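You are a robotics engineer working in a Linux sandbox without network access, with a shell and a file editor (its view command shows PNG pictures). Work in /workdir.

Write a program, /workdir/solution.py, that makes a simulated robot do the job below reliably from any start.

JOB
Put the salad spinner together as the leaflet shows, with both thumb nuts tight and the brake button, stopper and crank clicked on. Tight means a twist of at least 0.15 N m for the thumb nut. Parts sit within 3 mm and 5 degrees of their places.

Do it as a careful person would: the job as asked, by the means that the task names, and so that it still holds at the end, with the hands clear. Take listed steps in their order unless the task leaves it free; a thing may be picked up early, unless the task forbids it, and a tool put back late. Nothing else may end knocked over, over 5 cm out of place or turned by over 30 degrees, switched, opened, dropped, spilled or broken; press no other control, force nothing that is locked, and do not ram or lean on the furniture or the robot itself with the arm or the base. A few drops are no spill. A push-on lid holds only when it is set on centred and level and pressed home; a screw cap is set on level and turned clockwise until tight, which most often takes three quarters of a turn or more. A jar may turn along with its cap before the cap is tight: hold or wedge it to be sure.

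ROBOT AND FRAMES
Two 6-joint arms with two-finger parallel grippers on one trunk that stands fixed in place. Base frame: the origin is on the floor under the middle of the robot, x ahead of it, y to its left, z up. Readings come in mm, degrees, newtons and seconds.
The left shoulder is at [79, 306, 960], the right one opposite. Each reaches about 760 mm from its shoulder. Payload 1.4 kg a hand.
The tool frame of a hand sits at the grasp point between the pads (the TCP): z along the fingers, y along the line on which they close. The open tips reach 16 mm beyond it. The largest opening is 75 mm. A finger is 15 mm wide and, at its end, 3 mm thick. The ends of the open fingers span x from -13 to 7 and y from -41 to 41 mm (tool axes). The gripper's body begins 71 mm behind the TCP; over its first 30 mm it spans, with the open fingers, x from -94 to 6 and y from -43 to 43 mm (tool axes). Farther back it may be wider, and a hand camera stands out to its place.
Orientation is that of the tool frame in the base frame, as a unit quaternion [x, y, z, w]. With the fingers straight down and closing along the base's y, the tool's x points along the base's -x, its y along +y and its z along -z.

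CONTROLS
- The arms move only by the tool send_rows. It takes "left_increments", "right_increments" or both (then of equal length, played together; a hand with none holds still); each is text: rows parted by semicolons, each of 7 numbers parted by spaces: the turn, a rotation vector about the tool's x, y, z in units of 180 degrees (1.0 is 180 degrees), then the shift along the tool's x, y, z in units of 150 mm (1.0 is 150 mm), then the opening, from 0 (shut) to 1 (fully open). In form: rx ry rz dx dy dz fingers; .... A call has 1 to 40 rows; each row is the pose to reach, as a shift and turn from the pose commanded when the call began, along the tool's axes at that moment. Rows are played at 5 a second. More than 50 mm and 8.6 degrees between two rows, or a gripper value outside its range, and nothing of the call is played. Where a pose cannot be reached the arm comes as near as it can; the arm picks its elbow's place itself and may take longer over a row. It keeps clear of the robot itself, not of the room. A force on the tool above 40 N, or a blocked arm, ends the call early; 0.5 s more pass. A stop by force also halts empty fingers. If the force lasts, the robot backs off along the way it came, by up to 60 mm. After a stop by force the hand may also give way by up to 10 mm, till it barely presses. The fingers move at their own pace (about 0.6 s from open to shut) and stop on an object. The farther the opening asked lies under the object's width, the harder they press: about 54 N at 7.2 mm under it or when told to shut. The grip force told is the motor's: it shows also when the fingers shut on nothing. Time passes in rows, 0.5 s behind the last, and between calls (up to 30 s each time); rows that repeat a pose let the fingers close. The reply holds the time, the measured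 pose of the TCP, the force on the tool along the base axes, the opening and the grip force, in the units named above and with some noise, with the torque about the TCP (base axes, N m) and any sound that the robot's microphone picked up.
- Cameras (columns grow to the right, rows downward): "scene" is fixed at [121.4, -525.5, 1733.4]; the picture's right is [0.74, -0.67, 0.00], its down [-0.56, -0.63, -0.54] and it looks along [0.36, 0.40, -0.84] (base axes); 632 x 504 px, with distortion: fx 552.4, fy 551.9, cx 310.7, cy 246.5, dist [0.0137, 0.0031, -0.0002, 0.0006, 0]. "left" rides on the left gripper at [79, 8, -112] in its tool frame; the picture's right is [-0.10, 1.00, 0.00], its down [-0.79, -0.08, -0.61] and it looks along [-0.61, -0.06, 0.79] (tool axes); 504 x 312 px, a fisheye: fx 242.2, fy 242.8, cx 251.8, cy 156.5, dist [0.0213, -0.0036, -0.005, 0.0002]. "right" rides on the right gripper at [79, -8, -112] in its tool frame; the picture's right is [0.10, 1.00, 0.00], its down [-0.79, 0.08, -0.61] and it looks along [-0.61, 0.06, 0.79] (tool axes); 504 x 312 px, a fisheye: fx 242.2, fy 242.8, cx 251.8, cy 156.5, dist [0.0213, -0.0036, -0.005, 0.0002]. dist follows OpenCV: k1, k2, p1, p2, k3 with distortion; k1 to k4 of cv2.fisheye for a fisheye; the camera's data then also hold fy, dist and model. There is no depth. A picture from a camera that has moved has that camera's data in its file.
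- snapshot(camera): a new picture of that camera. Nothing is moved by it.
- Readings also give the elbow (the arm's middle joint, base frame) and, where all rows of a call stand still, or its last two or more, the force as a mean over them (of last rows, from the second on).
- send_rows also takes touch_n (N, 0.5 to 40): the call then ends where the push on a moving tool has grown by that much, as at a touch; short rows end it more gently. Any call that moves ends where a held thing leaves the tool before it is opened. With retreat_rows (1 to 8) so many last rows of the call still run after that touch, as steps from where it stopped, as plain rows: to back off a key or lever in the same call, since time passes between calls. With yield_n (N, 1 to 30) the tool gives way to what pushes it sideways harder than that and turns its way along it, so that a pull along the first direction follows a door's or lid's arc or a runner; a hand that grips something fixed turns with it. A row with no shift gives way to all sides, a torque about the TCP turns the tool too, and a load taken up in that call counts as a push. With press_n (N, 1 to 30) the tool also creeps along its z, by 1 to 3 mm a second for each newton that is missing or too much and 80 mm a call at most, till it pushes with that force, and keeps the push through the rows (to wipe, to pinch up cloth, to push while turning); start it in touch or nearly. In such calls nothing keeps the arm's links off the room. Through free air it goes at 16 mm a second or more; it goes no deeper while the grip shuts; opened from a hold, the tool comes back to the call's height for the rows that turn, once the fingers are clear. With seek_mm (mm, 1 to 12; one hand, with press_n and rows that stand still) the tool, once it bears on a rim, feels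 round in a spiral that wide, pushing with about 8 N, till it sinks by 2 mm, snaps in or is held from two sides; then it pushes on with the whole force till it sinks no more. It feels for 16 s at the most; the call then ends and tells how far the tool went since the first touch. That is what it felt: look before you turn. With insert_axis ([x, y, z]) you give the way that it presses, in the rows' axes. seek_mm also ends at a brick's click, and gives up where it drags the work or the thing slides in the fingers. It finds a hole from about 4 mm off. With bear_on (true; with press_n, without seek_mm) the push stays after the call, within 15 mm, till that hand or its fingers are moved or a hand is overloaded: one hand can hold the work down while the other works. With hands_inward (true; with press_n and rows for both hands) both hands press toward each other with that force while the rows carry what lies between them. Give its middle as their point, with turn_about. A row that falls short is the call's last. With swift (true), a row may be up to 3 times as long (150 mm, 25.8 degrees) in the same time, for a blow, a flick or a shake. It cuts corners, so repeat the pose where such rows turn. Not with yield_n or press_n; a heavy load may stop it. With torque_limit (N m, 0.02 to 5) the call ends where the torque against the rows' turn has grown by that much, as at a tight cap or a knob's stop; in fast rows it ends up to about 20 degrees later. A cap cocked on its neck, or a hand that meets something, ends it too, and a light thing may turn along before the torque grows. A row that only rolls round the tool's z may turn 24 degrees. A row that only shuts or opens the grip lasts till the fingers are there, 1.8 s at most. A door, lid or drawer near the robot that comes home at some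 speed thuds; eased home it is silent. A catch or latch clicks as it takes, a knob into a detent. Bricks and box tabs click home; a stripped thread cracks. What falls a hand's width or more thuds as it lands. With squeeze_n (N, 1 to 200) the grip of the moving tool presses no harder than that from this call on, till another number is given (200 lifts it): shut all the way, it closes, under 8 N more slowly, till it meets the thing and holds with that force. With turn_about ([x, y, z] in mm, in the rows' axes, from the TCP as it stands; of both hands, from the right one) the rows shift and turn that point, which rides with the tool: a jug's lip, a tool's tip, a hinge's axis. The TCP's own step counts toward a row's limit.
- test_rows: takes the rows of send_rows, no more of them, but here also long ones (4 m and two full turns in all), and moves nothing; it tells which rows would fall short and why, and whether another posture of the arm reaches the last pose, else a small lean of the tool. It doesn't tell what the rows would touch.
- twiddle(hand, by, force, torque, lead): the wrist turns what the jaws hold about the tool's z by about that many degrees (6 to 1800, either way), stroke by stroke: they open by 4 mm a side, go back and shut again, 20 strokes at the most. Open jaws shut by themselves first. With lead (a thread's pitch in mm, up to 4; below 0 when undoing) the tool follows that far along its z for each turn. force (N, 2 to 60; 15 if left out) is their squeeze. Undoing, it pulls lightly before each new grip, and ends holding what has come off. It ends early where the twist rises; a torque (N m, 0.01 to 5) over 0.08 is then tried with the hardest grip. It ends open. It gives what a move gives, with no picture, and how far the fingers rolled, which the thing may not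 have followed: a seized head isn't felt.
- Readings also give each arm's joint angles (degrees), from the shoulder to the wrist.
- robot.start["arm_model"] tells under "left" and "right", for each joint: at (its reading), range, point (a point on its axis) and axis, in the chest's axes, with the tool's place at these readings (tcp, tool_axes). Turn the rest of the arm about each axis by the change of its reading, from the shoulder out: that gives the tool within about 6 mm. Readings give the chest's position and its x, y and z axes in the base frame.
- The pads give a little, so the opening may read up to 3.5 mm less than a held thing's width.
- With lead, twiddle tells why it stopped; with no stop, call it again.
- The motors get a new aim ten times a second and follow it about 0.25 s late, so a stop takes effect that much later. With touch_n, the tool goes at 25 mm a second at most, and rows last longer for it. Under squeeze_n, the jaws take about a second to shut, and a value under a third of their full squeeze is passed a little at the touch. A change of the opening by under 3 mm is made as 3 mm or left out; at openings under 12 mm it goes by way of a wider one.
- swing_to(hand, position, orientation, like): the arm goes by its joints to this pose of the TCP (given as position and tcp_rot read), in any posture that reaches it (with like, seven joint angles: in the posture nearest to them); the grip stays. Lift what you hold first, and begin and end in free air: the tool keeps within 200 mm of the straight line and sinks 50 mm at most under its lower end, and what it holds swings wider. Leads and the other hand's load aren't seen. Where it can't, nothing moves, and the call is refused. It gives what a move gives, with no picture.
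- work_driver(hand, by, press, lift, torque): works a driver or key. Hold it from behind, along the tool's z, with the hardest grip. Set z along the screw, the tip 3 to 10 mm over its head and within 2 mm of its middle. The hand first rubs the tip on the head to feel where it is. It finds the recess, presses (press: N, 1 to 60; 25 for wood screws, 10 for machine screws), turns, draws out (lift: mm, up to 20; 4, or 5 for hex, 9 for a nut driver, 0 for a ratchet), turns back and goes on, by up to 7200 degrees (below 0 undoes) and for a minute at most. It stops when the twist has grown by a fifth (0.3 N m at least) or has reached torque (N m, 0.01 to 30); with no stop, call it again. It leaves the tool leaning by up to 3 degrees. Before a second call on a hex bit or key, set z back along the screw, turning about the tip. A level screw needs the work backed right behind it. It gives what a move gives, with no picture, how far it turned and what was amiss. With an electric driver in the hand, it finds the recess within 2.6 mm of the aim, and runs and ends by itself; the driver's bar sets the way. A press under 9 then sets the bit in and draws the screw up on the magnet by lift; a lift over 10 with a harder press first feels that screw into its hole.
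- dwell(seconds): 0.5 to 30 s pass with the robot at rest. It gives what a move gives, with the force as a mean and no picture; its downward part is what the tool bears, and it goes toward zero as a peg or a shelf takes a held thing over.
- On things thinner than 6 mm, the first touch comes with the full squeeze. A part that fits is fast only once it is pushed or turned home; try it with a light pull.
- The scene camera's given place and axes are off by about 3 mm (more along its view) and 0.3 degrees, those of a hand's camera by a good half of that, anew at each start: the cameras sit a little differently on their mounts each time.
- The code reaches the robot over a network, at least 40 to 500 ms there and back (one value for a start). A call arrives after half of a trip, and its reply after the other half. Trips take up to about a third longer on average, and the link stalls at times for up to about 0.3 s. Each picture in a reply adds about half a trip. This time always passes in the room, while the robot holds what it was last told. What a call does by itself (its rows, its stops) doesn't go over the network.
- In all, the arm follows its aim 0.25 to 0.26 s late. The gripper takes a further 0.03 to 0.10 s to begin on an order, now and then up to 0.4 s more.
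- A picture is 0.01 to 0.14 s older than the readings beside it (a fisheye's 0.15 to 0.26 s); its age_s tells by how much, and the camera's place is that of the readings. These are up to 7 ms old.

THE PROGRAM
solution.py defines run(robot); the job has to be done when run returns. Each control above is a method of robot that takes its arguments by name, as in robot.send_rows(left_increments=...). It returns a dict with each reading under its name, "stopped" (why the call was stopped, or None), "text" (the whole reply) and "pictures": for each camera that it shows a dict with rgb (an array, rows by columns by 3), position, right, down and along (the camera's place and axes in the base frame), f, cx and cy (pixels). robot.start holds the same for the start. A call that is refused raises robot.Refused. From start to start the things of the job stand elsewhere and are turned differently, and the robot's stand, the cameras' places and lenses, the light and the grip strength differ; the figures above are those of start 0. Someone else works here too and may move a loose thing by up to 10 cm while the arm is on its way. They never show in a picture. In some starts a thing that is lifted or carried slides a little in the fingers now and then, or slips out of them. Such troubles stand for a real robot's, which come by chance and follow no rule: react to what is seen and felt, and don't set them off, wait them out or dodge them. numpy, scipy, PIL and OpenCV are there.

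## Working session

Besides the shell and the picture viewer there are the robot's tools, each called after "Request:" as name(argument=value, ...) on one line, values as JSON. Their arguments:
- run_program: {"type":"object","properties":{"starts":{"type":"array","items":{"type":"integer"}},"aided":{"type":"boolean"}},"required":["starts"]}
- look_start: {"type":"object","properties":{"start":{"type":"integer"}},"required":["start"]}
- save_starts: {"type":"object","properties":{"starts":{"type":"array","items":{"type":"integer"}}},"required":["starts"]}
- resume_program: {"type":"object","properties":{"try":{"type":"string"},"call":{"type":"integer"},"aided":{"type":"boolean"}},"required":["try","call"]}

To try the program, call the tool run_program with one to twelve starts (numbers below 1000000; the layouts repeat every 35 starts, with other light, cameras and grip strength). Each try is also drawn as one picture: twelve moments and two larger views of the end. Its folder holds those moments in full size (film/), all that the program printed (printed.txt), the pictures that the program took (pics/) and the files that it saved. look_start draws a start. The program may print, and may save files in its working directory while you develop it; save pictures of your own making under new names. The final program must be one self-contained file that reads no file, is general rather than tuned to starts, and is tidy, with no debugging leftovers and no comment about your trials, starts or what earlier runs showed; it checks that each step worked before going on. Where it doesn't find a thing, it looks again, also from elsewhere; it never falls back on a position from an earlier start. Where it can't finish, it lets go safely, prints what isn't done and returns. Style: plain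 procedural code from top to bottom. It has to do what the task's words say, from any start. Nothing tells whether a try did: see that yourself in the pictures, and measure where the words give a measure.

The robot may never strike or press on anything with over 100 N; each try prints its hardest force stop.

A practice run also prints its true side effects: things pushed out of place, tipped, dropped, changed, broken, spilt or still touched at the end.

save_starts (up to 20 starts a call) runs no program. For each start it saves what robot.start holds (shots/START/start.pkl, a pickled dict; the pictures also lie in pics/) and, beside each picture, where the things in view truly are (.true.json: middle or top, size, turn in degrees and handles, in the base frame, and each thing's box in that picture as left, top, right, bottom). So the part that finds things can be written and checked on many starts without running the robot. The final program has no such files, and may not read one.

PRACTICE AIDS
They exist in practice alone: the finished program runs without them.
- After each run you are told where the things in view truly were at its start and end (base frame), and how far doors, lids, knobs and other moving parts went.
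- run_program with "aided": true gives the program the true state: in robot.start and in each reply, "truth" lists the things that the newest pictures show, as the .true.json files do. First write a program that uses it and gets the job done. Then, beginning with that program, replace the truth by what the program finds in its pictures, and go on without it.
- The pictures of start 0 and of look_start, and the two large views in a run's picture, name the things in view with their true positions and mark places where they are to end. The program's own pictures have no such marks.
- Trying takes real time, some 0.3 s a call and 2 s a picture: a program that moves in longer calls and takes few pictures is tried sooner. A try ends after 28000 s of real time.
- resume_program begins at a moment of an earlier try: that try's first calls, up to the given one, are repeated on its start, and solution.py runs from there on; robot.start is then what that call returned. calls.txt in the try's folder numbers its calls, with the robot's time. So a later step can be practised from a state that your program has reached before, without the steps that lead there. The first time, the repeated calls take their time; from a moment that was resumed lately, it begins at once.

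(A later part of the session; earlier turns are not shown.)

```bash
cd /workdir/runs; ls | tail -4; grep -v 'arrive\|  off \|landed' 035_start33/out.txt | cut -c1-190 | head -120
```

```text
034_start33
035_start31
035_start33
035_start9
  44   candidate 1.84 [ 256. -209.  740.] E[-0.7 -0.1 -0.0 y0 t0]
  46   look spring right (q0.76, ([ 1.7,  0.7,  0. , -0. ,  0. ,  0. ]), E[1.1 0.6 0.0 y0 t0])
  48   look spring right (q0.63, ([-1.5,  0.5, -0. , -0. , -0. , -0. ]), E[-0.5 1.0 0.0 y0 t0])
  48 vs truth: bowl [ 0.3 -3.2  0. ] y0.5; lid [-0.7 -0.4 -0.6] y-0.3; basket [-0.5  1.3  0. ]; cover [-0.6  0.8  0. ] y0.3; drive gear [0.6 2.1 0. ]; idler gear [-1.8  1.7 -0. ]; pinion [-1
  48 == survey call 48 t 86.6
  50   look bowl right (q0.82, ([-0.7,  4.1,  1.7,  0.4,  0.2, -1.1]), E[-0.4 1.0 2.2 y-1 t0])
  50 sites 360 now 25 best 6 [392. -59.] -96
  50 plan bowl right cost 0.6 grip [ 78.46 -28.56  74.  ] q [ 21.  21.  25. -56.   7. -48.] [ 31.  42.  -8. -34.  10.   8.] tilt 10
  50   to [330. -20.] -30
  52   pick look bowl q0.84 [ 0.8 -1.3 -1.1  0.2  0.5 -0.2] E[0.4 -0.3 1.1 y-1 t0]
  54   pick look bowl q0.85 [-0.   0.3  0.1  0.2  0.5 -0.1] E[0.4 -0.0 1.2 y-1 t0]
  59   held bowl q0.32 [-0.6 -0.8  1.4 -0.2  0.1 -0.7] gap 4.3 E[-3.6 2.7 -7.6 y3 t5]
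  61   held bowl q0.33 [-1.1 -0.3  1.3  0.4 -0.6 -0.6] gap 4.3 E[-5.6 -2.2 -5.6 y4 t6]
  64     press 0 0.0 [ 6.5 -3.8 -2.5 -1.  -1.4  0.1] F [0.2, -0.4, -0.1] 
  65     press 0 0.0 [ 7.1 -3.7 -2.7 -0.9 -1.4  0. ] F [0.3, 0.4, 0.6] 
  66     press 2 0.0 [ 7.1 -3.4 -2.9 -0.8 -1.4  0. ] F [0.2, 0.6, 3.0] 
  71   look bowl right None
  73   look bowl right (q0.82, ([ 0.2,  6.1,  2.4,  0.6,  0.2, -3.6]), E[0.3 1.5 1.8 y-1 t0])
  73 sites 264 now 22 best 11 [338. -18.] -34
  73 == bowl call 73 t 141.5
  76   look basket left (q0.88, ([ 0.2, -1.3, -1.6, -0. , -0.3, -0. ]), E[-0.3 0.0 -2.1 y0 t0])
  76 plan basket left cost 0.3 grip [ 0.  0. 55.] q [ -4.  39.  -0. -46.   3.  13.] [-49.  43.  -9. -41.   0.  -5.] tilt 8
  78   look bowl left None
  80   look bowl left (q0.84, ([ 0.4, -0.4, -0.3, -0.5,  0.3,  0.7]), E[0.7 1.1 1.5 y0 t0])
  82   pick look basket q0.86 [-0.6 -0.1  0.1 -0.   0.2  0. ] E[-0.9 -0.1 -2.1 y0 t0]
  84   pick look basket q0.82 [ 0.2 -0.2  0.  -0.   0.1  0. ] E[-0.7 -0.3 -2.0 y0 t0]
  89   held basket q0.83 [-0.8  0.7  0.4  0.3  0.   0. ] gap 20.4 E[-0.6 0.6 -1.7 y0 t1]
  91   held basket q0.82 [-0.2 -1.5 -0.6  1.4  0.8 -0. ] gap 20.4 E[1.2 3.9 1.9 y2 t3]
  91   hover bowl (q0.95, ([ 0.6, -0.4,  0.5, -0.2,  0.4, -0.8]), E[1.2 0.7 1.9 y-1 t0])
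  93   held basket q0.86 [ 0.1  0.  -0.1 -0.   0.1  0. ] gap 20.4 E[0.0 1.7 1.7 y1 t1]
  93   hover bowl (q0.88, ([-1.4, -0.5,  0.2, -0.5,  0.4,  0.7]), E[-0.1 0.3 2.1 y-0 t0])
  99   lowered [-2.3  0.8  8.   0.5  0.6 -0.1] [-0.7, 0.2, 0.1]
 100     press 0 4.0 [ 0.2 -0.5  4.   0.1  0.2  0. ] F [0.4, -0.8, 0.2] 
 101     press 0 4.0 [ 0.7 -0.   0.3 -0.   0.   0. ] F [-0.4, 0.3, -1.0] 
 102     press 0 0.3 [ 0.4 -0.1  0.3 -0.1  0.1  0. ] F [0.1, -1.2, -0.6] 
 103     press 2 0.3 [-0.6 -0.4  0.  -0.1  0.1 -0.1] F [-0.4, -0.1, 0.8] 
 104     press 3 0.0 [-0.3 -0.1 -0.1 -0.   0.1 -0. ] F [0.2, 1.1, 3.8] 
 105     press 5 0.0 [-0.5  0.1 -0.3 -0.   0.2 -0. ] F [0.1, -0.3, 3.0] 
 105   insert basket attempt 0 height -0.3
 109   placed basket (q0.83, ([-0.3, -0.5,  0.2, -0.7,  0.4, -0. ])) R[-0.2 -0.5 1.0 y-122 t0]
 109 == basket call 109 t 230.1
 112   look lid right (q0.82, ([ 0.7,  1.5,  0.1, -0. , -0. ,  0. ]), E[0.0 1.0 -0.5 y-0 t0])
 112 plan lid right cost 0.0 grip [-54.   0.   3.] q [ 10.  47.  -4. -45.   0.  -2.] [ 55.  39.  -9. -32.   0.   6.] tilt 0
 114   look bowl right None
 116   look bowl right (q0.73, ([ 1.2,  2.9, -1.5,  0.3, -1.3,  0.4]), E[1.2 3.2 0.7 y0 t0])
 118   pick look lid q0.80 [-0.5  0.1  0.8 -0.4  0.1 -0.2] E[-0.5 1.1 0.3 y-0 t0]
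 120   pick look lid q0.80 [-0.2  0.  -0.1 -0.3  0.1  0.2] E[-0.7 1.1 0.2 y-0 t0]
 125   held lid q0.79 [ 0.5  0.3  0.1 -0.  -0.  -0. ] gap 20.9 E[0.1 1.7 0.7 y-0 t0]
 127   held lid q0.76 [ 1.5 -2.8 -1.6  1.1 -0.4 -3.4] gap 20.9 E[0.3 -2.2 4.6 y0 t1]
 127   hover bowl None
 129   held lid q0.69 [-0.  -0.1  0.1 -0.1 -0.1  0. ] gap 20.9 E[-0.2 -1.2 4.4 y0 t1]
 129   hover bowl None
 136   lowered [-1.   1.1 11.1  0.1  0.3  0.1] [-0.6, -0.2, 0.9]
 137     press 0 4.0 [ 0.2  1.8 11.3  0.4  0.  -0. ] F [0.0, 0.9, -0.1] 
 138     press 2 4.0 [ 0.3  1.8 11.   0.5 -0.   0.2] F [0.6, 0.3, 1.5] 
 139     press 3 0.0 [-0.2  1.9 11.1  0.4 -0.   0.2] F [-1.0, 0.0, 0.0] 
 140     press 5 0.0 [ 0.3  1.6 10.6  0.5  0.   0.1] F [-0.9, 0.3, 1.4] 
 140   insert lid attempt 0 height 10.6
 144   held lid q0.76 [ 0.1 -0.3 -0.2  0.3 -0.1 -0.6] gap 20.6 E[-0.8 -1.7 3.7 y-0 t1]
 144   hover bowl None
 147   lowered [-1.2 -0.5 11.5 -0.   0.4 -0.2] [-0.9, -1.2, 0.5]
 148     press 0 4.0 [ 0.7  2.5 11.8  0.5 -0.1  0. ] F [1.0, 2.4, 1.0] 
 149     press 2 4.0 [ 0.5  2.7 11.1  0.6 -0.1  0. ] F [1.7, 1.6, 1.6] 
 150     press 3 0.0 [ 0.6  2.5 11.8  0.5 -0.1  0.1] F [0.0, 0.3, -1.1] 
 151     press 5 0.0 [ 0.2  2.4 10.4  0.5  0.   0.1] F [-0.4, -1.2, 0.4] 
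 151   insert lid attempt 1 height 10.4
 155   held lid q0.73 [-0.  -0.5 -0.1  0.7 -0.4 -1. ] gap 20.6 E[-1.4 -0.5 4.3 y-1 t1]
 155   hover bowl None
 158   lowered [-2.2 -2.2  7.  -0.8  0.9 -0.2] [-1.0, -1.9, -0.4]
 159     press 0 4.0 [-0.6  0.2  5.5 -0.3  0.3  0.1] F [1.6, 1.8, 1.2] 
 160     press 2 4.0 [-1.   0.7  4.9 -0.1  0.2  0.2] F [0.9, 0.2, 2.0] 
 161     press 3 0.0 [-0.5  0.1  4.9 -0.1  0.2  0.1] F [0.0, -0.6, 1.1] 
 162     press 5 0.0 [-0.5 -0.   4.4 -0.1  0.3  0.1] F [1.4, 0.7, 3.4] 
 162   insert lid attempt 2 height 4.4
 166   held lid q0.74 [ 0.8 -1.4 -0.5  1.  -0.  -1.6] gap 20.6 E[-1.4 -0.9 4.1 y-0 t0]
 166   hover bowl None
 172   lowered [-1.5  0.9 10.5  0.2  0.6 -0.1] [-2.1, -3.4, 0.5]
 173     press 0 4.0 [-0.3  1.1  9.9  0.3  0.3  0.2] F [0.5, -0.1, 0.4] 
 174     press 2 4.0 [-0.4  1.4  9.3  0.3  0.2  0.3] F [-1.1, 0.8, 0.2] 
 175     press 3 0.0 [-0.6  1.9  9.5  0.3  0.1  0.4] F [1.2, 1.1, 0.2] 
 176     press 5 0.0 [-0.3  1.8  9.1  0.3  0.1  0.3] F [-1.6, -0.8, 1.5] 
 176   insert lid attempt 3 height 9.1
 180   held lid q0.73 [ 0.4 -1.2 -0.5  2.7 -1.3 -2.1] gap 20.4 E[-1.5 -0.7 5.1 y1 t1]
 180   hover bowl None
 186   lowered [-1.6  1.3 11.7 -0.1  0.6  0.1] [-1.7, -1.3, 0.9]
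 187     press 0 4.0 [-0.3  1.9 12.   0.3  0.   0.2] F [1.4, 2.5, 3.3] 
 188     press 2 4.0 [-0.1  2.3 11.6  0.4 -0.1  0.2] F [1.5, 2.8, 4.2] 
 189     press 3 0.0 [ 0.2  1.7 11.7  0.4  0.   0.1] F [0.9, 1.0, -0.4] 
 190     press 5 0.0 [-0.3  2.1 11.3  0.4  0.1  0.2] F [-0.5, -1.8, 2.7] 
 190   insert lid attempt 4 height 11.3
 192 the lid wont go into its place; trying again
 197     press 0 4.0 [ 0.7 -0.7  5.8 -0.1 -0.2  0.1] F [0.9, -0.5, 0.2] 
 198     press 2 4.0 [ 3.3 -0.1  5.6 -0.1 -0.7  0.2] F [-1.4, 0.0, 1.5] 
 203   look lid right (q0.83, ([ 0.3, -1. , -6.9, -0. ,  0.1, -1.8]), E[0.7 0.2 -0.2 y0 t0])
 203 plan lid right cost 0.0 grip [-54.   0.   3.] q [ 10.  48.  -6. -44.   0.  -2.] [ 55.  39. -10. -32.   0.   8.] tilt 0
 205   look bowl right (q0.66, ([-2.6, -1.9,  0.8,  0.4,  0.9, -1. ]), E[-1.5 1.3 1.4 y0 t0])
 207   pick look lid q0.81 [-0.7  0.2  0.  -0.1  0.2 -0.1] E[0.0 0.4 -0.2 y0 t0]
 209   pick look lid q0.81 [ 0.6  0.7  0.4 -0.1  0.2  0.1] E[0.7 1.0 0.2 y0 t0]
 216   held lid q0.78 [ 0.1 -0.3 -0.5 -0.1  0.1  0.1] gap 20.9 E[-0.3 2.1 0.6 y0 t0]
 218   held lid q0.70 [-0.1 -0.1 -0.2 -0.1 -0.1  0.1] gap 20.9 E[0.2 -2.4 4.3 y-0 t2]
 218   hover bowl None
 220   held lid q0.70 [ 0.1 -0.   0.1  0.1 -0.   0.1] gap 20.9 E[-0.5 -1.1 3.9 y0 t1]
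 220   hover bowl None
 225   lowered [-1.5 -0.1  9.4 -0.4  0.6  0.2] [-0.8, -1.4, -0.1]
 226     press 0 4.0 [ 0.1 -0.5  4.6 -0.4  0.3  0.2] F [0.1, 0.9, -1.6] 
 227     press 0 4.0 [-0.2  0.4  4.6 -0.1  0.   0.3] F [1.1, 0.1, -1.0] 
 228     press 2 4.0 [0.1 0.3 3.9 0.1 0.1 0.4] F [0.7, 0.5, 0.6] 
 229     press 3 0.0 [0.1 0.4 4.  0.1 0.1 0.4] F [0.9, 1.2, 1.5] 
 230     press 5 0.0 [0.3 0.3 3.6 0.1 0.1 0.4] F [-1.0, -1.8, 1.4] 
 230   insert lid attempt 0 height 3.6
 234   held lid q0.72 [ 0.3 -0.6 -0.3  0.9 -0.1 -0.9] gap 20.9 E[-0.7 -0.0 4.6 y0 t0]
 234   hover bowl None
 240   lowered [-1.7 -1.1  8.9 -0.7  0.6  0.1] [-0.4, -1.4, -0.5]
 241     press 0 4.0 [-0.3 -0.3  5.1 -0.4  0.3 -0. ] F [1.3, 1.9, 0.8] 
 242     press 0 4.0 [-0.6  0.3  4.8 -0.2  0.2  0.2] F [1.5, 2.9, 2.2] 
 243     press 2 4.0 [-0.3 -0.3  4.2 -0.   0.4  0.2] F [1.5, 2.0, 4.5] 
 244     press 3 0.0 [-1.1  0.5  4.2 -0.   0.3  0.3] F [1.8, 0.8, 2.5] 
 245     press 5 0.0 [-0.8  0.4  3.8  0.   0.3  0.4] F [1.4, 2.6, 5.9] 
 245   insert lid attempt 1 height 3.8
 249   held lid q0.76 [ 0.1 -0.3 -0.1  0.9 -0.5 -0.7] gap 20.9 E[-1.7 -0.6 4.1 y-0 t0]
```

```bash
cd /workdir/runs; grep -v 'arrive\|  off \|landed\|press' 035_start9/out.txt | cut -c1-170 | sed -n 4,100p
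```

```text
  48   look spring right (q0.61, ([-0.3, -0.4, -0. ,  0. , -0. ,  0. ]), E[1.1 -0.2 -0.0 y0 t0])
  48 vs truth: bowl [ 0.9 -0.2  0. ] y0.0; lid [-0.8 -0.5 -0.6] y-0.2; basket [1.9 0.4 0. ]; cover [1.6 0.8 0. ] y-0.8; drive gear [-2.8  2.5  0. ]; idler gear [ 1.7  0.9
  48 == survey call 48 t 86.5
  50   look bowl right (q0.76, ([-0.3,  1.7, -0.8,  0.4,  0.1, -0.2]), E[0.6 1.5 -0.3 y-0 t0])
  50 sites 360 now 21 best 5 [ 409. -105.] -85
  50 plan bowl right cost 0.4 grip [ 78.46 -28.56  74.  ] q [ 12.  26.  19. -52.  10. -28.] [ 30.  39.  -3. -35.  10.  24.] tilt 10
  50   to [310. -60.] -15
  52   pick look bowl q0.85 [ 0.3 -1.4  0.7  0.2  0.4 -0.1] E[0.9 0.1 0.4 y-0 t0]
  54   pick look bowl q0.86 [ 0.  -0.4 -0.   0.   0.3  0.1] E[0.9 -0.4 0.4 y-0 t0]
  61   held bowl q0.26 [ 0.9  0.5 -0.5 -0.1  0.3 -1.8] gap 4.3 E[-6.7 3.1 -7.3 y3 t6]
  63   held bowl q0.31 [ 1.4  1.2 -0.8 -0.3  0.8  0.4] gap 3.8 E[-5.4 -5.6 -4.2 y1 t7]
  73   look bowl right (q0.84, ([-0.2, 12.8,  0.1,  0.4,  0.3, -1.3]), E[1.1 2.0 0.2 y-0 t0])
  75   look bowl right (q0.83, ([ 0.2,  0.6, -0.4,  0.5,  0.3,  0.1]), E[1.3 2.6 -0.2 y-0 t0])
  75 sites 360 now 21 best 12 [325. -48.] -16
  75 == bowl call 75 t 150.1
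  78   look basket left (q0.87, ([-0.1, -1.1, -1.5, -0.1, -0.2, -0. ]), E[1.8 -0.8 -2.0 y-1 t0])
  78 plan basket left cost 0.3 grip [ 0.  0. 55.] q [-12.  34.   7. -51.   1.   2.] [-54.  44. -12. -42.   1.   1.] tilt 8
  80   look bowl left (q0.84, ([-0.3, -2.7,  1.7, -0.3,  0.2, -0.4]), E[1.0 -0.1 1.4 y-1 t0])
  82   pick look basket q0.83 [-0.   1.4  0.  -0.2 -0.1 -0. ] E[1.8 0.6 -2.0 y-1 t0]
  84   pick look basket q0.84 [-0.3  0.1 -0.1 -0.2 -0.   0. ] E[1.5 0.7 -2.1 y-1 t0]
  91   held basket q0.81 [ 0.3 -0.5 -0.4 -0.1  0.   0. ] gap 20.5 E[1.7 0.9 -1.0 y-1 t1]
  93   held basket q0.58 [-0.1 -0.1 -0.   0.1 -0.  -0. ] gap 20.5 E[1.8 1.3 1.3 y-1 t1]
  93   hover bowl (q0.94, ([ 1.4,  0.9, -0.6, -0.1,  0.1,  0.1]), E[2.4 0.7 0.9 y-1 t0])
  95   held basket q0.81 [ 0.1  0.   0.  -0.1  0.2  0. ] gap 20.5 E[0.9 1.0 0.6 y-0 t1]
  95   hover bowl (q0.92, ([-1.3, -0.4,  0.5, -0.2,  0.2,  0.2]), E[1.1 0.3 1.4 y-0 t0])
  99   lowered [-1.7  0.6  6.9  0.5  0.5 -0. ] [-0.9, 0.8, 0.1]
 104   insert basket attempt 0 height -0.4
 108   placed basket (q0.90, ([-0.5, -0.4,  0.4, -0.2,  0.1,  0. ])) R[-1.0 0.7 1.0 y-119 t0]
 108 == basket call 108 t 233.6
 111   look lid right (q0.82, ([ 0.6,  1.5,  0.9, -0.4, -0.3,  0.3]), E[-0.1 1.0 0.3 y0 t0])
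 111 plan lid right cost 0.0 grip [-54.   0.   3.] q [ -5.  39.  11. -53.   1.   0.] [ 54.  28.   8. -39.   1.  11.] tilt 0
 113   look bowl right (q0.72, ([-1.8,  0.7, -3.2,  0.3,  0.4,  0.4]), E[-1.6 1.1 -1.8 y0 t0])
 115   pick look lid q0.82 [-0.3 -1.   0.1 -0.3 -0.2 -0.1] E[-0.4 0.0 0.4 y-0 t0]
 117   pick look lid q0.78 [-0.4 -0.4  0.2 -0.2 -0.1 -0. ] E[-0.8 -0.4 0.6 y-0 t0]
 124   held lid q0.75 [ 0.2 -0.2 -0.3  0.1 -0.3  0.2] gap 21.0 E[-1.0 -0.7 0.9 y0 t0]
 126   held lid q0.77 [-0.3 -0.1  0.  -0.3 -0.3 -0.1] gap 21.0 E[1.3 -1.7 0.3 y0 t1]
 126   hover bowl None
 128   held lid q0.79 [-0.1 -0.  -0.  -0.1 -0.  -0.1] gap 21.0 E[0.7 -1.3 0.5 y0 t1]
 128   hover bowl None
 134   lowered [-2.2 -1.3 10.2 -0.3  0.7  0.1] [-1.9, -2.5, 0.9]
 138   insert lid attempt 0 height 9.1
 142   held lid q0.75 [-0.8  0.9  0.9  0.8 -0.1  1.5] gap 20.8 E[0.2 -0.4 -0.4 y-0 t0]
 142   hover bowl None
 148   lowered [-0.9 -1.3  8.2 -0.2  0.7  0.2] [-0.1, -1.5, -0.2]
 153   insert lid attempt 1 height 3.4
 157   held lid q0.73 [-0.8  0.9  0.5  0.5 -0.3  1.2] gap 20.6 E[0.9 -0.1 0.4 y-1 t0]
 157   hover bowl None
 161   lowered [-0.7 -1.4  9.  -0.8  0.3  0.2] [0.4, -0.5, 0.1]
 166   insert lid attempt 2 height 3.5
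 170   held lid q0.74 [-0.8  0.9  0.5  0.4 -0.1  1.4] gap 20.6 E[0.6 -1.8 0.9 y-1 t0]
 170   hover bowl None
 176   lowered [-1.5 -2.   8.4 -0.7  0.5  0. ] [0.1, -0.7, 0.0]
 181   insert lid attempt 3 height 3.4
 185   held lid q0.75 [-1.7  1.8  0.9  1.  -0.4  2.4] gap 20.5 E[0.2 -0.6 0.8 y-1 t0]
 185   hover bowl None
 191   lowered [-1.  -0.1 11.1  0.   0.2  0. ] [-1.7, -2.5, 1.6]
 197   insert lid attempt 4 height 8.1
 199 the lid wont go into its place; trying again
 211   look lid right (q0.85, ([ 3.4,  1. , -1.1, -0.3, -1. ,  3. ]), E[-0.4 -0.4 0.8 y-0 t1])
 211 plan lid right cost 0.0 grip [-54.   0.   3.] q [ -5.  39.  10. -52.   1.   0.] [ 54.  28.   9. -40.   1.   8.] tilt 0
 213   look bowl right (q0.72, ([0.3, 3.4, 1. , 0.5, 0.8, 2.3]), E[-0.2 2.4 -0.8 y0 t0])
 215   pick look lid q0.81 [-0.8 -0.1 -0.  -0.1 -1.1 -0.1] E[-1.2 -0.5 0.8 y-0 t1]
 217   pick look lid q0.82 [ 0.3 -0.1  0.1 -0.1 -1.  -0.1] E[-0.9 -0.6 0.9 y-0 t1]
 224   held lid q0.72 [-0.7 -0.6 -0.4 -0.4 -1.3  0.2] gap 20.6 E[-0.6 -1.1 0.4 y-0 t1]
 226   held lid q0.73 [-0.1  0.1 -0.1 -0.   0.1 -0. ] gap 20.6 E[1.3 -1.7 0.2 y-1 t1]
 226   hover bowl None
 228   held lid q0.74 [ 0.   0.   0.   0.1 -0.   0.1] gap 20.6 E[1.5 -2.2 0.9 y-1 t1]
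 228   hover bowl None
 235   lowered [-1.6 -0.9  9.7 -0.2  0.7  0.1] [-1.2, -0.1, -0.4]
 239   insert lid attempt 0 height 8.1
 243   held lid q0.75 [-1.   0.8  0.7  1.4 -0.5  1. ] gap 20.6 E[-0.2 -0.9 0.2 y0 t1]
 243   hover bowl None
 249   lowered [-0.7 -2.5  6.6 -1.1  0.9  0.1] [-0.5, -0.1, -0.5]
 254   insert lid attempt 1 height 2.6
 258   held lid q0.78 [-0.8  1.1 -0.   1.  -0.5  1. ] gap 20.5 E[-0.2 -0.5 0.8 y-1 t0]
 258   hover bowl None
 264   lowered [-1.8 -0.5  9.3 -0.3  0.8  0. ] [0.9, 0.3, 0.4]
 269   insert lid attempt 2 height 3.3
 273   held lid q0.78 [-1.8  1.5  0.9  0.5 -0.4  2.8] gap 20.3 E[-0.9 -0.7 0.5 y0 t0]
 273   hover bowl None
 279   lowered [-1.6 -0.2 12.  -0.1  0.3  0.1] [-0.5, -0.1, 1.5]
 285   insert lid attempt 3 height 2.5
 289   held lid q0.76 [-0.7  0.9  0.   0.3 -0.3  0.9] gap 20.3 E[-1.1 -0.7 1.5 y0 t0]
 289   hover bowl None
 292   lowered [-1.3 -2.5 11.  -0.9  0.5  0.3] [-1.6, 0.0, 1.6]
 298   insert lid attempt 4 height 3.7
 300 the lid wont go into its place; trying again
 312   look lid right (q0.82, ([ 0.8, -0.6, -0.4, -0.3, -1.1,  1. ]), E[0.0 -0.3 0.9 y-0 t1])
 312 plan lid right cost 0.0 grip [-54.   0.   3.] q [ -5.  40.   9. -52.   1.   0.] [ 55.  28.   8. -40.   1.   9.] tilt 0
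 314   look bowl right (q0.76, ([0. , 0.9, 0.5, 0.1, 0.5, 1.8]), E[0.1 1.2 -0.4 y0 t0])
 316   pick look lid q0.82 [-0.4  0.5  0.  -0.1 -1.  -0.1] E[-0.4 0.2 0.9 y-0 t1]
 318   pick look lid q0.83 [-0.1 -0.2  0.3 -0.2 -1.2  0.1] E[-0.4 0.0 1.3 y-0 t1]
 325   held lid q0.74 [ 0.3  0.4  0.3 -0.1 -1.4  0.2] gap 20.6 E[-0.3 0.3 0.7 y-0 t1]
 327   held lid q0.71 [-0.2 -0.   0.1 -0.4 -0.1 -0.2] gap 20.6 E[1.3 -2.1 0.4 y0 t1]
 327   hover bowl None
 329   held lid q0.76 [ 0.   0.   0.1  0.  -0.  -0.1] gap 20.6 E[1.4 -1.2 0.2 y-1 t1]
 329   hover bowl None
```

```bash
cd /workdir/runs; grep -v 'arrive\|  off \|landed\|press\|  turn\|stroke' 035_start31/out.txt | cut -c1-170 | sed -n 4,190p
```

```text
  48   look spring right (q0.81, ([-1.4,  2.3,  0. , -0. , -0. ,  0. ]), E[0.6 4.2 0.0 y0 t0])
  48 vs truth: lid [ 1.2 -0.1 -0.6] y-0.1; bowl [2.  0.1 0. ] y0.0; basket [1.3 2.8 0. ]; cover [1.3 0.3 0. ] y-0.2; drive gear [ 1.6  1.3 -0. ]; idler gear [ 0.6  2.1 -0
  48 == survey call 48 t 82.5
  51   look bowl left (q0.83, ([-0. , -0.7, -0.1, -0.3,  0.1,  0. ]), E[1.9 -0.7 0.4 y0 t0])
  51 sites 360 now 525 best 97 [594.  44.] 76
  51 plan bowl left cost 1.9 grip [14.5  82.23 74.  ] q [-25.  48. -19. -41.   9.  87.] [-15.  52. -27. -34. -11. -12.] tilt 13
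  51   to [470.  80.] -15
  53   pick look bowl q0.86 [-0.1  1.3 -0.3  0.   0.2  0.2] E[1.9 0.7 0.2 y0 t0]
  55   pick look bowl q0.82 [-0.1 -0.1 -0.5 -0.3  0.2 -0.2] E[1.8 0.5 -0.3 y-0 t0]
  62   held bowl q0.28 [-0.9  2.5  0.1 -1.   1.   1.6] gap 4.8 E[3.3 -6.8 -3.7 y-4 t1]
  64   held bowl q0.26 [-0.5  1.1 -0.9  0.2  0.2  0. ] gap 4.8 E[-8.7 -2.2 -4.9 y-5 t3]
  73   look bowl left (q0.86, ([ 7.3,  1.2,  3.7, -0.4,  0.1,  4. ]), E[1.6 1.0 0.8 y0 t0])
  73 sites 192 now 105 best 98 [482.  89.] -11
  73 == bowl call 73 t 150.2
  75   look basket left (q0.85, ([ 2. , -2.6, -2. ,  0.1, -0.3, -0. ]), E[3.3 0.2 -2.5 y-0 t0])
  75 plan basket left cost 2.3 grip [ 0.  0. 55.] q [ 10.  50. -19. -57.   1.  -3.] [-27.  37.   3. -66.  -1.  -7.] tilt 24
  77   look bowl left (q0.85, ([ 0. , -0.2, -0.2, -0.2,  0.1,  0. ]), E[1.6 0.9 0.7 y0 t0])
  79   pick look basket q0.86 [ 2.3  0.4  1.8  0.3 -0.4 -0. ] E[5.6 0.6 -0.7 y-0 t0]
  81   pick look basket q0.85 [-2.2 -0.6 -1.8  0.3 -0.2 -0. ] E[3.4 0.0 -2.5 y-0 t0]
  88   held basket q0.78 [-0.1 -0.2 -0.9  0.1  0.   0. ] gap 20.7 E[2.6 0.7 -1.2 y-0 t1]
  90   held basket q0.65 [-0.1  0.  -0.2  0.1 -0.   0. ] gap 20.7 E[1.5 1.7 0.9 y-0 t1]
  90   hover bowl (q0.94, ([ 0.6, -0.4, -0.2, -0.1,  0.1,  0.7]), E[2.3 0.5 0.5 y1 t0])
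  92   held basket q0.61 [ 0.   0.1  0.2 -0.1 -0.1 -0. ] gap 20.7 E[1.3 2.3 0.3 y0 t1]
  92   hover bowl (q0.73, ([-0.5,  0.2,  0.6, -0.3, -0. , -1. ]), E[1.8 0.7 1.1 y-0 t0])
  99   lowered [-2.5  1.2  9.3  0.4  0.7  0. ] [0.2, 0.3, 0.3]
 105   insert basket attempt 0 height -0.9
 109   placed basket (q0.84, ([-1.2, -1.5, -0.1, -0.6, -0. , -0.2])) R[-0.4 0.8 1.0 y-121 t0]
 109 == basket call 109 t 247.1
 112   look lid right (q0.81, ([-0.4,  0.8,  0.1, -0. ,  0.3, -0. ]), E[0.8 0.8 -0.5 y-0 t0])
 112 plan lid right cost 3.3 grip [-54.   0.   3.] q [ 17.  63. -35. -49. -12. -30.] [ 47.  54. -35. -42.   1.   3.] tilt 24
 114   look bowl right (q0.78, ([ 0.8, -0.4,  2.1, -0. ,  0.1,  0.1]), E[2.6 0.4 3.2 y-0 t0])
 116   pick look lid q0.83 [ 1.9  1.2  0.5  0.  -0.1 -0.1] E[2.7 1.9 0.0 y-0 t0]
 118   pick look lid q0.81 [-1.4 -1.  -0.3 -0.1  0.2 -0.1] E[1.2 0.9 -0.3 y-0 t0]
 125   held lid q0.78 [-0.2  0.3  0.3 -0.1  0.3 -0.3] gap 20.7 E[2.2 1.1 -0.2 y-1 t1]
 127   held lid q0.82 [0.  0.  0.  0.2 0.  0.1] gap 20.7 E[3.0 0.1 2.9 y-0 t2]
 127   hover bowl None
 129   held lid q0.74 [ 0.2  0.3 -0.2  0.4 -0.5 -0.3] gap 20.7 E[2.2 -0.1 3.2 y-0 t1]
 129   hover bowl None
 136   lowered [-3.6 -2.3  8.1 -0.7  1.   0. ] [-0.7, -1.8, -0.6]
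 141   insert lid attempt 0 height 0.1
 145   placed lid (q0.73, ([-2.5, -0.9,  1.1,  0.4,  0.5, -0.4])) R[0.2 -1.0 1.2 y-0 t0]
 148   look lid left (q0.77, ([-2.7, -0.7, -2.9, -0.3,  0.1, -0.3]), E[-0.1 0.7 -0.9 y-0 t0])
 148 == lid call 148 t 351.8
 150   look pinion left (q0.86, ([-0.7, -0.7,  0. ,  0. ,  0. , -0. ]), E[1.3 1.3 0.0 y-0 t0])
 150 plan pinion left cost 0.5 grip [0.  0.  2.5] q [ 18.  45.   1. -56.  -2. -20.] [-28.  50. -30. -31.  -1. -16.] tilt 8
 152   pick look pinion q0.82 [-1.2  0.7 -0.  -0.   0.   0. ] E[0.0 2.0 0.0 y-0 t0]
 154   pick look pinion q0.74 [ 0.7 -0.7 -0.  -0.   0.   0. ] E[0.8 1.3 -0.0 y-0 t0]
 161   held pinion q0.70 [ 1.6 -1.2  0.  -0.5  1.   0. ] gap 18.9 E[0.9 0.2 0.3 y-0 t0]
 163   held pinion q0.74 [-0.3 -0.1 -0.   0.8  0.5 -0. ] gap 18.9 E[2.2 1.7 0.0 y0 t1]
 163   hover lid (q0.71, ([ 1.1,  1.2,  0.3, -0.3,  0.1,  0.2]), E[1.0 1.9 -0.6 y-0 t0])
 165   held pinion q0.70 [-0.  -0.1 -0.   0.3  0.6  0. ] gap 18.9 E[1.0 1.6 1.3 y-0 t1]
 165   hover lid (q0.80, ([ 0.4, -0.7,  0.4, -0.5,  0. ,  0.1]), E[1.4 1.2 -0.2 y-0 t0])
 168   lowered [-3.   1.  -0.6  0.5  1.2 -0.1] [-1.0, 0.7, -0.2]
 172   insert pinion attempt 0 height -0.8
 176   placed pinion (q0.67, ([-1.9,  0. , -0. ,  0. , -0. ,  0. ])) R[-0.2 -0.2 -1.0 y-121 t0]
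 176 == pinion call 176 t 415.2
 178   look idler gear left (q0.93, ([ 0.2, -0.8, -0. ,  0. ,  0. ,  0. ]), E[0.9 1.3 -0.0 y0 t0])
 178 plan idler gear left cost 3.7 grip [0.  0.  2.5] q [  9.  36.  18. -72.   1.  -3.] [-27.  47. -23. -41.   3.   6.] tilt 16
 180   pick look idler gear q0.87 [ 0.2 -0.2  0.  -0.   0.   0. ] E[1.0 1.1 0.0 y0 t0]
 182   pick look idler gear q0.89 [-0.4 -0.2  0.   0.  -0.   0. ] E[0.6 0.9 0.0 y0 t0]
 189   held idler gear q0.69 [ 0.4 -0.4 -0.  -0.3 -0.3  0. ] gap 17.4 E[1.9 0.8 0.1 y0 t0]
 191   held idler gear q0.64 [-0.   0.1  0.  -0.1  0.2  0. ] gap 17.4 E[2.3 1.3 0.4 y0 t1]
 191   hover lid (q0.74, ([ 0.2,  2.1, -0.1, -0.1,  0.2,  0.3]), E[1.7 2.4 -0.3 y0 t0])
 193   held idler gear q0.67 [ 0.  -0.1  0.   0.  -0.4 -0. ] gap 17.4 E[2.1 0.9 0.4 y0 t1]
 193   hover lid (q0.83, ([-0.6, -1. ,  0.3, -0.1,  0.1, -0.2]), E[1.1 1.4 -0.1 y-0 t0])
 196   lowered [-0.6  0.   6.5 -0.1  0.3 -0.2] [-2.1, 1.3, 0.6]
 201   insert idler gear attempt 0 height -1.5
 205   placed idler gear (q0.83, ([ 0.8, -0.9,  0. , -0. , -0. , -0.1])) R[0.2 0.1 -1.0 y-103 t0]
 205 == idler gear call 205 t 481.2
 207   look drive gear left (q0.65, ([-1.2, -1.1,  0. , -0. , -0. ,  0. ]), E[0.4 0.2 0.0 y0 t0])
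 207 plan drive gear left cost 2.3 grip [ 0.  0. 16.] q [ -5.  29.  27. -81.   7.  12.] [-26.  45. -22. -49.  -1.  -8.] tilt 24
 209   pick look drive gear q0.83 [ 0.8  0.7  0.  -0.   0.  -0. ] E[1.2 0.9 0.0 y0 t0]
 211   pick look drive gear q0.79 [-0.1  0.6  0.   0.   0.  -0. ] E[1.1 1.5 0.0 y0 t0]
 218   held drive gear q0.73 [-0.1 -0.  -0.  -0.1  0.  -0. ] gap 8.5 E[1.7 -0.3 0.5 y0 t0]
 220   held drive gear q0.54 [-0.2  0.4  0.   1.4  0.2 -0. ] gap 8.1 E[2.3 0.4 0.8 y0 t1]
 220   hover lid (q0.85, ([ 0.5,  1. , -0.3, -0.2, -0.2,  0.5]), E[1.6 1.3 -0.5 y0 t0])
 222   held drive gear q0.58 [ 0.1 -0.4 -0.   0.6 -0.2 -0. ] gap 8.1 E[0.9 -0.5 0.7 y0 t0]
 222   hover lid (q0.93, ([-0.3, -0.9,  0.3, -0.3, -0.2, -0.3]), E[1.3 0.5 0.0 y0 t0])
 226   lowered [-0.8 -0.8  3.8  0.1  0.4 -0.1] [-3.0, 0.5, -0.5]
 231   insert drive gear attempt 0 height -1.5
 235   placed drive gear (q0.65, ([ 0.2, -1.1, -0.4, -0. ,  0. , -0.3])) R[-1.2 -0.1 -1.0 y-122 t0]
 235 == drive gear call 235 t 550.6
 237   look cover left (q0.94, ([-1.1,  0.6, -0.2,  0.1,  0.4,  0. ]), E[1.3 0.9 -0.2 y-0 t0])
 237 plan cover left cost 5.7 grip [20.  0.  5.] q [ -4.  69. -46. -27. -16. -89.] [-27.  46. -23. -41.   5.  12.] tilt 16
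 239   pick look cover q0.93 [ 0.1  0.4 -0.7  0.1  0.5 -0.2] E[1.4 1.4 -0.9 y-0 t0]
 241   pick look cover q0.95 [1.  0.4 0.1 0.1 0.3 0. ] E[2.4 1.8 -0.8 y-0 t0]
 248   held cover q0.91 [-3.8 -0.1  0.6 -0.3  0.3  0.2] gap 55.1 E[2.9 1.0 -0.5 y-0 t1]
 250   held cover q0.86 [-0.  -0.2  0.2  0.4  0.1  0.2] gap 55.1 E[1.4 1.5 1.8 y0 t1]
 250   hover lid (q0.85, ([ 0. ,  0.5, -0.2, -0.1,  0.2,  0.2]), E[1.3 0.9 0.0 y0 t0])
 252   held cover q0.86 [-0.   0.  -0.2 -0.3  0.2 -0.1] gap 55.1 E[1.4 1.7 1.9 y0 t1]
 252   hover lid (q0.82, ([-0. ,  0.2,  0.2, -0. ,  0.1,  0.1]), E[1.3 1.1 0.3 y0 t0])
 256   lowered [-0.9  0.1 22.1  0.2  0.7 -0.2] [-1.9, 0.9, -0.2]
 264   insert cover attempt 0 height -0.5
 268   placed cover (q0.85, ([-1. ,  0.3,  0.2,  0. ,  0.5, -0.2])) R[-0.9 0.8 -1.0 y-0 t0]
 268 == cover call 268 t 635.6
 271   look first nut right (q0.94, ([-1.5,  0.1,  0. ,  0. , -0. , -0. ]), E[-0.2 1.1 0.0 y0 t0])
 271 plan first nut right cost 6.6 grip [ 0.  0. 18.] q [ -6.  51.  -4. -86.   0.  -0.] [ 47.  52. -32. -59.  -2.  -2.] tilt 40
 273   pick look first nut q0.87 [ 2.1 -2.7  0.  -0.   0.  -0. ] E[2.0 -1.5 0.0 y0 t0]
 275   pick look first nut q0.83 [-2.3 -0.   0.  -0.  -0.  -0. ] E[-0.4 -1.6 0.0 y0 t0]
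 282   held first nut q0.72 [ 0.2 -0.1 -0.  -0.6 -1.1  0. ] gap 23.3 E[-0.1 -1.4 1.0 y0 t1]
 284   held first nut q0.80 [ 0.1  0.2 -0.   0.8 -1.2 -0. ] gap 23.3 E[0.2 -1.1 4.5 y0 t1]
 284   hover lid (q0.77, ([ 0.4,  0.4,  3.4,  0.6,  0. , -0.1]), E[1.7 1.5 3.7 y0 t0])
 286   held first nut q0.90 [ 0.1  0.4 -0.   1.2 -1.3 -0. ] gap 23.3 E[0.8 -0.5 4.1 y0 t3]
 286   hover lid (q0.90, ([ 0.2,  0. , -0.8,  0.5,  0.1, -0.3]), E[2.0 1.4 3.3 y-0 t0])
 289   lowered [ 0.3  0.7  3.5  0.  -0.1 -0.1] [0.8, 0.8, 3.6]
 293   insert first nut attempt 0 height -0.1
 297   placed first nut (q0.56, ([-6.3, -6.2,  3.7,  0. , -0. , -0.2])) R[0.8 -0.5 -1.0 y-16 t0]
 297 == first nut call 297 t 708.0
 483   tight after 2190.0
 484 == first nutT call 484 t 1164.7
 487   look second nut right (q0.94, ([-1. ,  0.1,  0. , -0. ,  0. , -0. ]), E[-0.5 0.0 0.0 y0 t0])
 487 plan second nut right cost 2.7 grip [ 0.  0. 18.] q [ -8.  50.  -9. -64.   0.  -0.] [ 41.  49. -32. -40.   0.   0.] tilt 24
 489   pick look second nut q0.92 [ 0.7 -1.2  0.  -0.   0.  -0. ] E[0.2 -1.2 0.0 y0 t0]
 491   pick look second nut q0.95 [-0.6  0.2  0.  -0.   0.   0. ] E[-0.4 -1.0 0.0 y0 t0]
 498   held second nut q0.88 [-0.8  0.3 -0.  -0.5 -0.5  0. ] gap 23.7 E[0.1 0.2 0.2 y0 t1]
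 500   held second nut q0.76 [-0.1  0.2 -0.   0.3 -0.1 -0. ] gap 23.7 E[0.8 -0.4 3.5 y0 t1]
 500   hover lid (q0.88, ([ 0.1, -0.5,  3.3,  0.3,  0.1, -1.4]), E[1.8 0.4 2.8 y-0 t0])
 502   held second nut q0.85 [-0.1  0.1 -0.   0.3 -0.5 -0. ] gap 23.7 E[-0.1 0.2 3.4 y0 t1]
 502   hover lid (q0.85, ([-0.7,  0.9, -1.2,  0.4,  0.2,  0.1]), E[1.1 1.2 1.4 y-0 t0])
 508   lowered [-0.9 -1.  -0.1 -0.5  0.5 -0. ] [-3.1, -3.2, -0.2]
 511   insert second nut attempt 0 height 0.3
 515   placed second nut (q0.61, ([-1.3, -1.7,  0.8,  0. , -0. ,  0. ])) R[0.9 0.5 -1.0 y-16 t0]
 515 == second nut call 515 t 1244.3
 708   tight after 2200.0
 709 == second nutT call 709 t 1732.6
 712   look spring right (q0.86, ([ 1. , -1.6, -0. ,  0. ,  0. ,  0. ]), E[1.6 2.6 0.0 y0 t0])
 712 plan spring right cost 6.5 grip [ 0.  0. 15.] q [  33.   35.   29. -101.   12.   14.] [ 47.  38.  -5. -73.   4.   5.] tilt 40
 714   pick look spring q0.81 [ 2.2  2.2  0.  -0.   0.   0. ] E[3.8 4.7 0.0 y0 t0]
 716   pick look spring q0.88 [ 0.1  1.   0.  -0.  -0.  -0. ] E[3.9 5.7 0.0 y0 t0]
 722   held spring q0.63 [-0.7  0.7 -0.  -0.  -0.  -0. ] gap 11.5 E[4.0 5.9 1.1 y0 t1]
 724   held spring q0.66 [-0.2 -0.4 -0.   0.  -0.  -0. ] gap 11.5 E[4.5 4.4 2.8 y0 t1]
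 724   hover lid (q0.90, ([ 1.5, -0.6,  2.8,  0.6,  0.2, -0.6]), E[2.0 0.9 3.5 y-1 t0])
 726   held spring q0.70 [-0.2  0.7 -0.  -0.   0.  -0. ] gap 11.5 E[5.1 4.3 3.1 y0 t1]
 726   hover lid (q0.86, ([-0.2, -0.7, -0.2,  0.6,  0.2, -0.1]), E[1.8 0.1 3.6 y-1 t0])
 730   lowered [ 0.1 -1.2 13.2 -0.3 -0.1 -0.1] [-1.5, -2.0, 1.6]
 734   insert spring attempt 0 height 1.2
 738   placed spring (q0.63, ([-6.2, -8.1,  1.4,  0. , -0. , -0. ])) R[0.4 0.7 -3.0 y95 t0]
 738 == spring call 738 t 1801.0
 740   look button right (q0.89, ([ 0.6,  0.8, -0. , -0. , -0. ,  0. ]), E[0.7 0.0 0.5 y0 t0])
 740 plan button right cost 4.1 grip [0. 0. 9.] q [  1.  33.  28. -92.   0.  -0.] [ 47.  44. -19. -56.   0.  -0.] tilt 32
 742   pick look button q0.91 [ 1.5 -0.3  0.   0.  -0.  -0. ] E[2.3 -0.2 0.5 y0 t0]
 744   pick look button q0.89 [-0.9  0.5  0.   0.  -0.   0. ] E[1.3 0.2 0.5 y0 t0]
 749   held button q0.75 [-0.4  0.3  0.  -0.4 -0.6 -0. ] gap 26.6 E[1.1 -0.1 0.8 y0 t1]
 751   held button q0.73 [-0.1  0.   0.  -0.  -0.2 -0. ] gap 26.6 E[1.6 0.0 4.2 y0 t1]
 751   hover lid (q0.69, ([-2. , -0.7, -0.8,  0.2,  0.2, -1.4]), E[1.9 1.4 3.2 y-3 t0])
 753   held button q0.67 [ 0.   0.1 -0.   0.2 -0.2  0. ] gap 26.6 E[0.5 1.3 3.6 y0 t1]
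 753   hover lid (q0.84, ([-1.3,  0.9, -0.2,  0.4,  0.2,  2.5]), E[0.6 2.2 3.2 y-1 t0])
 757   lowered [ 0.1 -0.   7.2 -0.1  0.   0. ] [-1.6, -1.7, 1.5]
 760   !! None snap
 762   insert button attempt 0 height -1.7
 767   placed button (q0.74, ([ 0.9,  0.6, -0.2,  0. , -0. , -0.1])) R[0.3 -0.2 -0.5 y-14 t0]
 767 == button call 767 t 1866.2
 769   look stopper right (q0.91, ([-1.1, -0.7, -0. , -0. , -0. ,  0. ]), E[0.3 -0.4 -0.0 y0 t0])
 769 plan stopper right cost 4.2 grip [ 0.  0. 10.] q [ -6.  35.  24. -90.   0.  -0.] [ 34.  47. -23. -53.  12.  19.] tilt 32
 771   pick look stopper q0.87 [ 2.6 -1.5  0.   0.  -0.   0. ] E[2.9 -1.9 0.0 y0 t0]
 773   pick look stopper q0.80 [-1.8  0.6  0.  -0.  -0.  -0. ] E[1.1 -1.3 0.0 y0 t0]
 778   held stopper q0.65 [-0.6  0.5 -0.  -0.1 -1.5 -0. ] gap 20.4 E[1.5 -1.8 -0.1 y0 t0]
 780   held stopper q0.58 [-0.1  0.2 -0.   0.5 -0.1  0. ] gap 20.4 E[2.5 -0.6 2.1 y0 t2]
 780   hover lid (q0.78, ([ 2. , -0.1, -1.5,  0.5, -0.1,  0. ]), E[1.5 0.1 2.0 y0 t0])
 782   held stopper q0.65 [-0.2 -0.  -0.   0.7 -0.6  0. ] gap 20.4 E[2.1 -0.3 2.4 y0 t3]
 782   hover lid (q0.85, ([ 0.4,  0.1,  0.8,  0.4,  0.1, -0.2]), E[2.0 0.2 2.3 y0 t0])
 788   lowered [-0.1 -0.3  3.5 -0.1  0.3 -0.1] [-1.9, -1.9, 0.9]
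 793   insert stopper attempt 0 height -0.4
 796   !! None snap
 801   placed stopper (q0.89, ([-0.8,  1. , -0.5,  0. ,  0. , -0. ])) R[1.0 0.9 -1.0 y-2 t0]
 801 == stopper call 801 t 1949.8
 803   look crank right (q0.84, ([ 0.2, -2.1, -0. , -0. ,  0. , -2.6]), E[-0.4 -2.1 0.5 y-2 t0])
 803 plan crank right cost 7.2 grip [0. 0. 3.] q [ -1.  70. -39. -69. -11. -14.] [ 37.  53. -32. -59.   6.   7.] tilt 40
 805   pick look crank q0.80 [ 0.7  2.5 -0.  -0.   0.  -0.1] E[0.3 0.4 0.5 y-2 t0]
 807   pick look crank q0.67 [-0.2  1.  -0.   0.   0.  -1.4] E[0.1 1.4 0.5 y-4 t0]
 812 the grip on the crank is wrong; trying again
 817   look crank right (q0.89, ([-4.6, 10.6,  0. , -0. ,  0. , 34.1]), E[0.5 -1.9 0.5 y0 t0])
 819   look crank right (q0.84, ([-1. , -0.4, -0. , -0. ,  0. , -0.3]), E[-0.5 -2.3 0.5 y0 t0])
 819 plan crank right cost 6.6 grip [0. 0. 3.] q [ -2.  67. -33. -73.   0.  -0.] [ 40.  53. -32. -59.  -6.  -7.] tilt 40
 821   pick look crank q0.72 [ 0.7  2.8 -0.  -0.  -0.   1.2] E[0.2 0.5 0.5 y1 t0]
 823   pick look crank q0.64 [-0.4  0.4 -0.   0.  -0.  -3.9] E[-0.3 0.9 0.5 y-3 t0]
 828 the grip on the crank is wrong; trying again
 833   look crank right (q0.84, ([-2.7,  9. , -0. , -0. ,  0. , 20.4]), E[1.0 0.9 0.5 y-2 t0])
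 833 plan crank right cost 6.8 grip [0. 0. 3.] q [ -3.  67. -34. -71.  11.  13.] [ 40.  53. -33. -59.  -7.  -9.] tilt 40
 835   pick look crank q0.78 [-0.4 -2.2 -0.  -0.  -0.  -0.5] E[0.7 -1.3 0.5 y-3 t0]
 837   pick look crank q0.66 [ 1.   0.3 -0.  -0.   0.   0.9] E[1.6 -1.0 0.5 y-2 t0]
 844   held crank q0.72 [-1.  -0.5  0.  -0.6  0.4 -0.3] gap 50.0 E[-0.6 -0.8 0.6 y-2 t1]
 846   held crank q0.63 [ 0.   0.2  0.   0.7 -0.  -0.9] gap 49.2 E[0.4 -1.5 3.6 y-1 t1]
 846   hover lid (q0.85, ([ 0.4,  1.5,  1.8,  0.4, -0. ,  1.3]), E[2.3 1.6 3.6 y1 t0])
 848   held crank q0.63 [ 0.   0.1  0.  -0.1 -0.2 -0.2] gap 49.2 E[0.6 -0.8 3.4 y-0 t1]
 848   hover lid (q0.75, ([-0.6,  0.3, -0.7,  0.5,  0.2, -0. ]), E[1.7 1.8 2.9 y1 t0])
 852   lowered [-0.3 -0.5  8.8 -0.5  0.2 -0. ] [-1.6, -1.4, 2.3]
```

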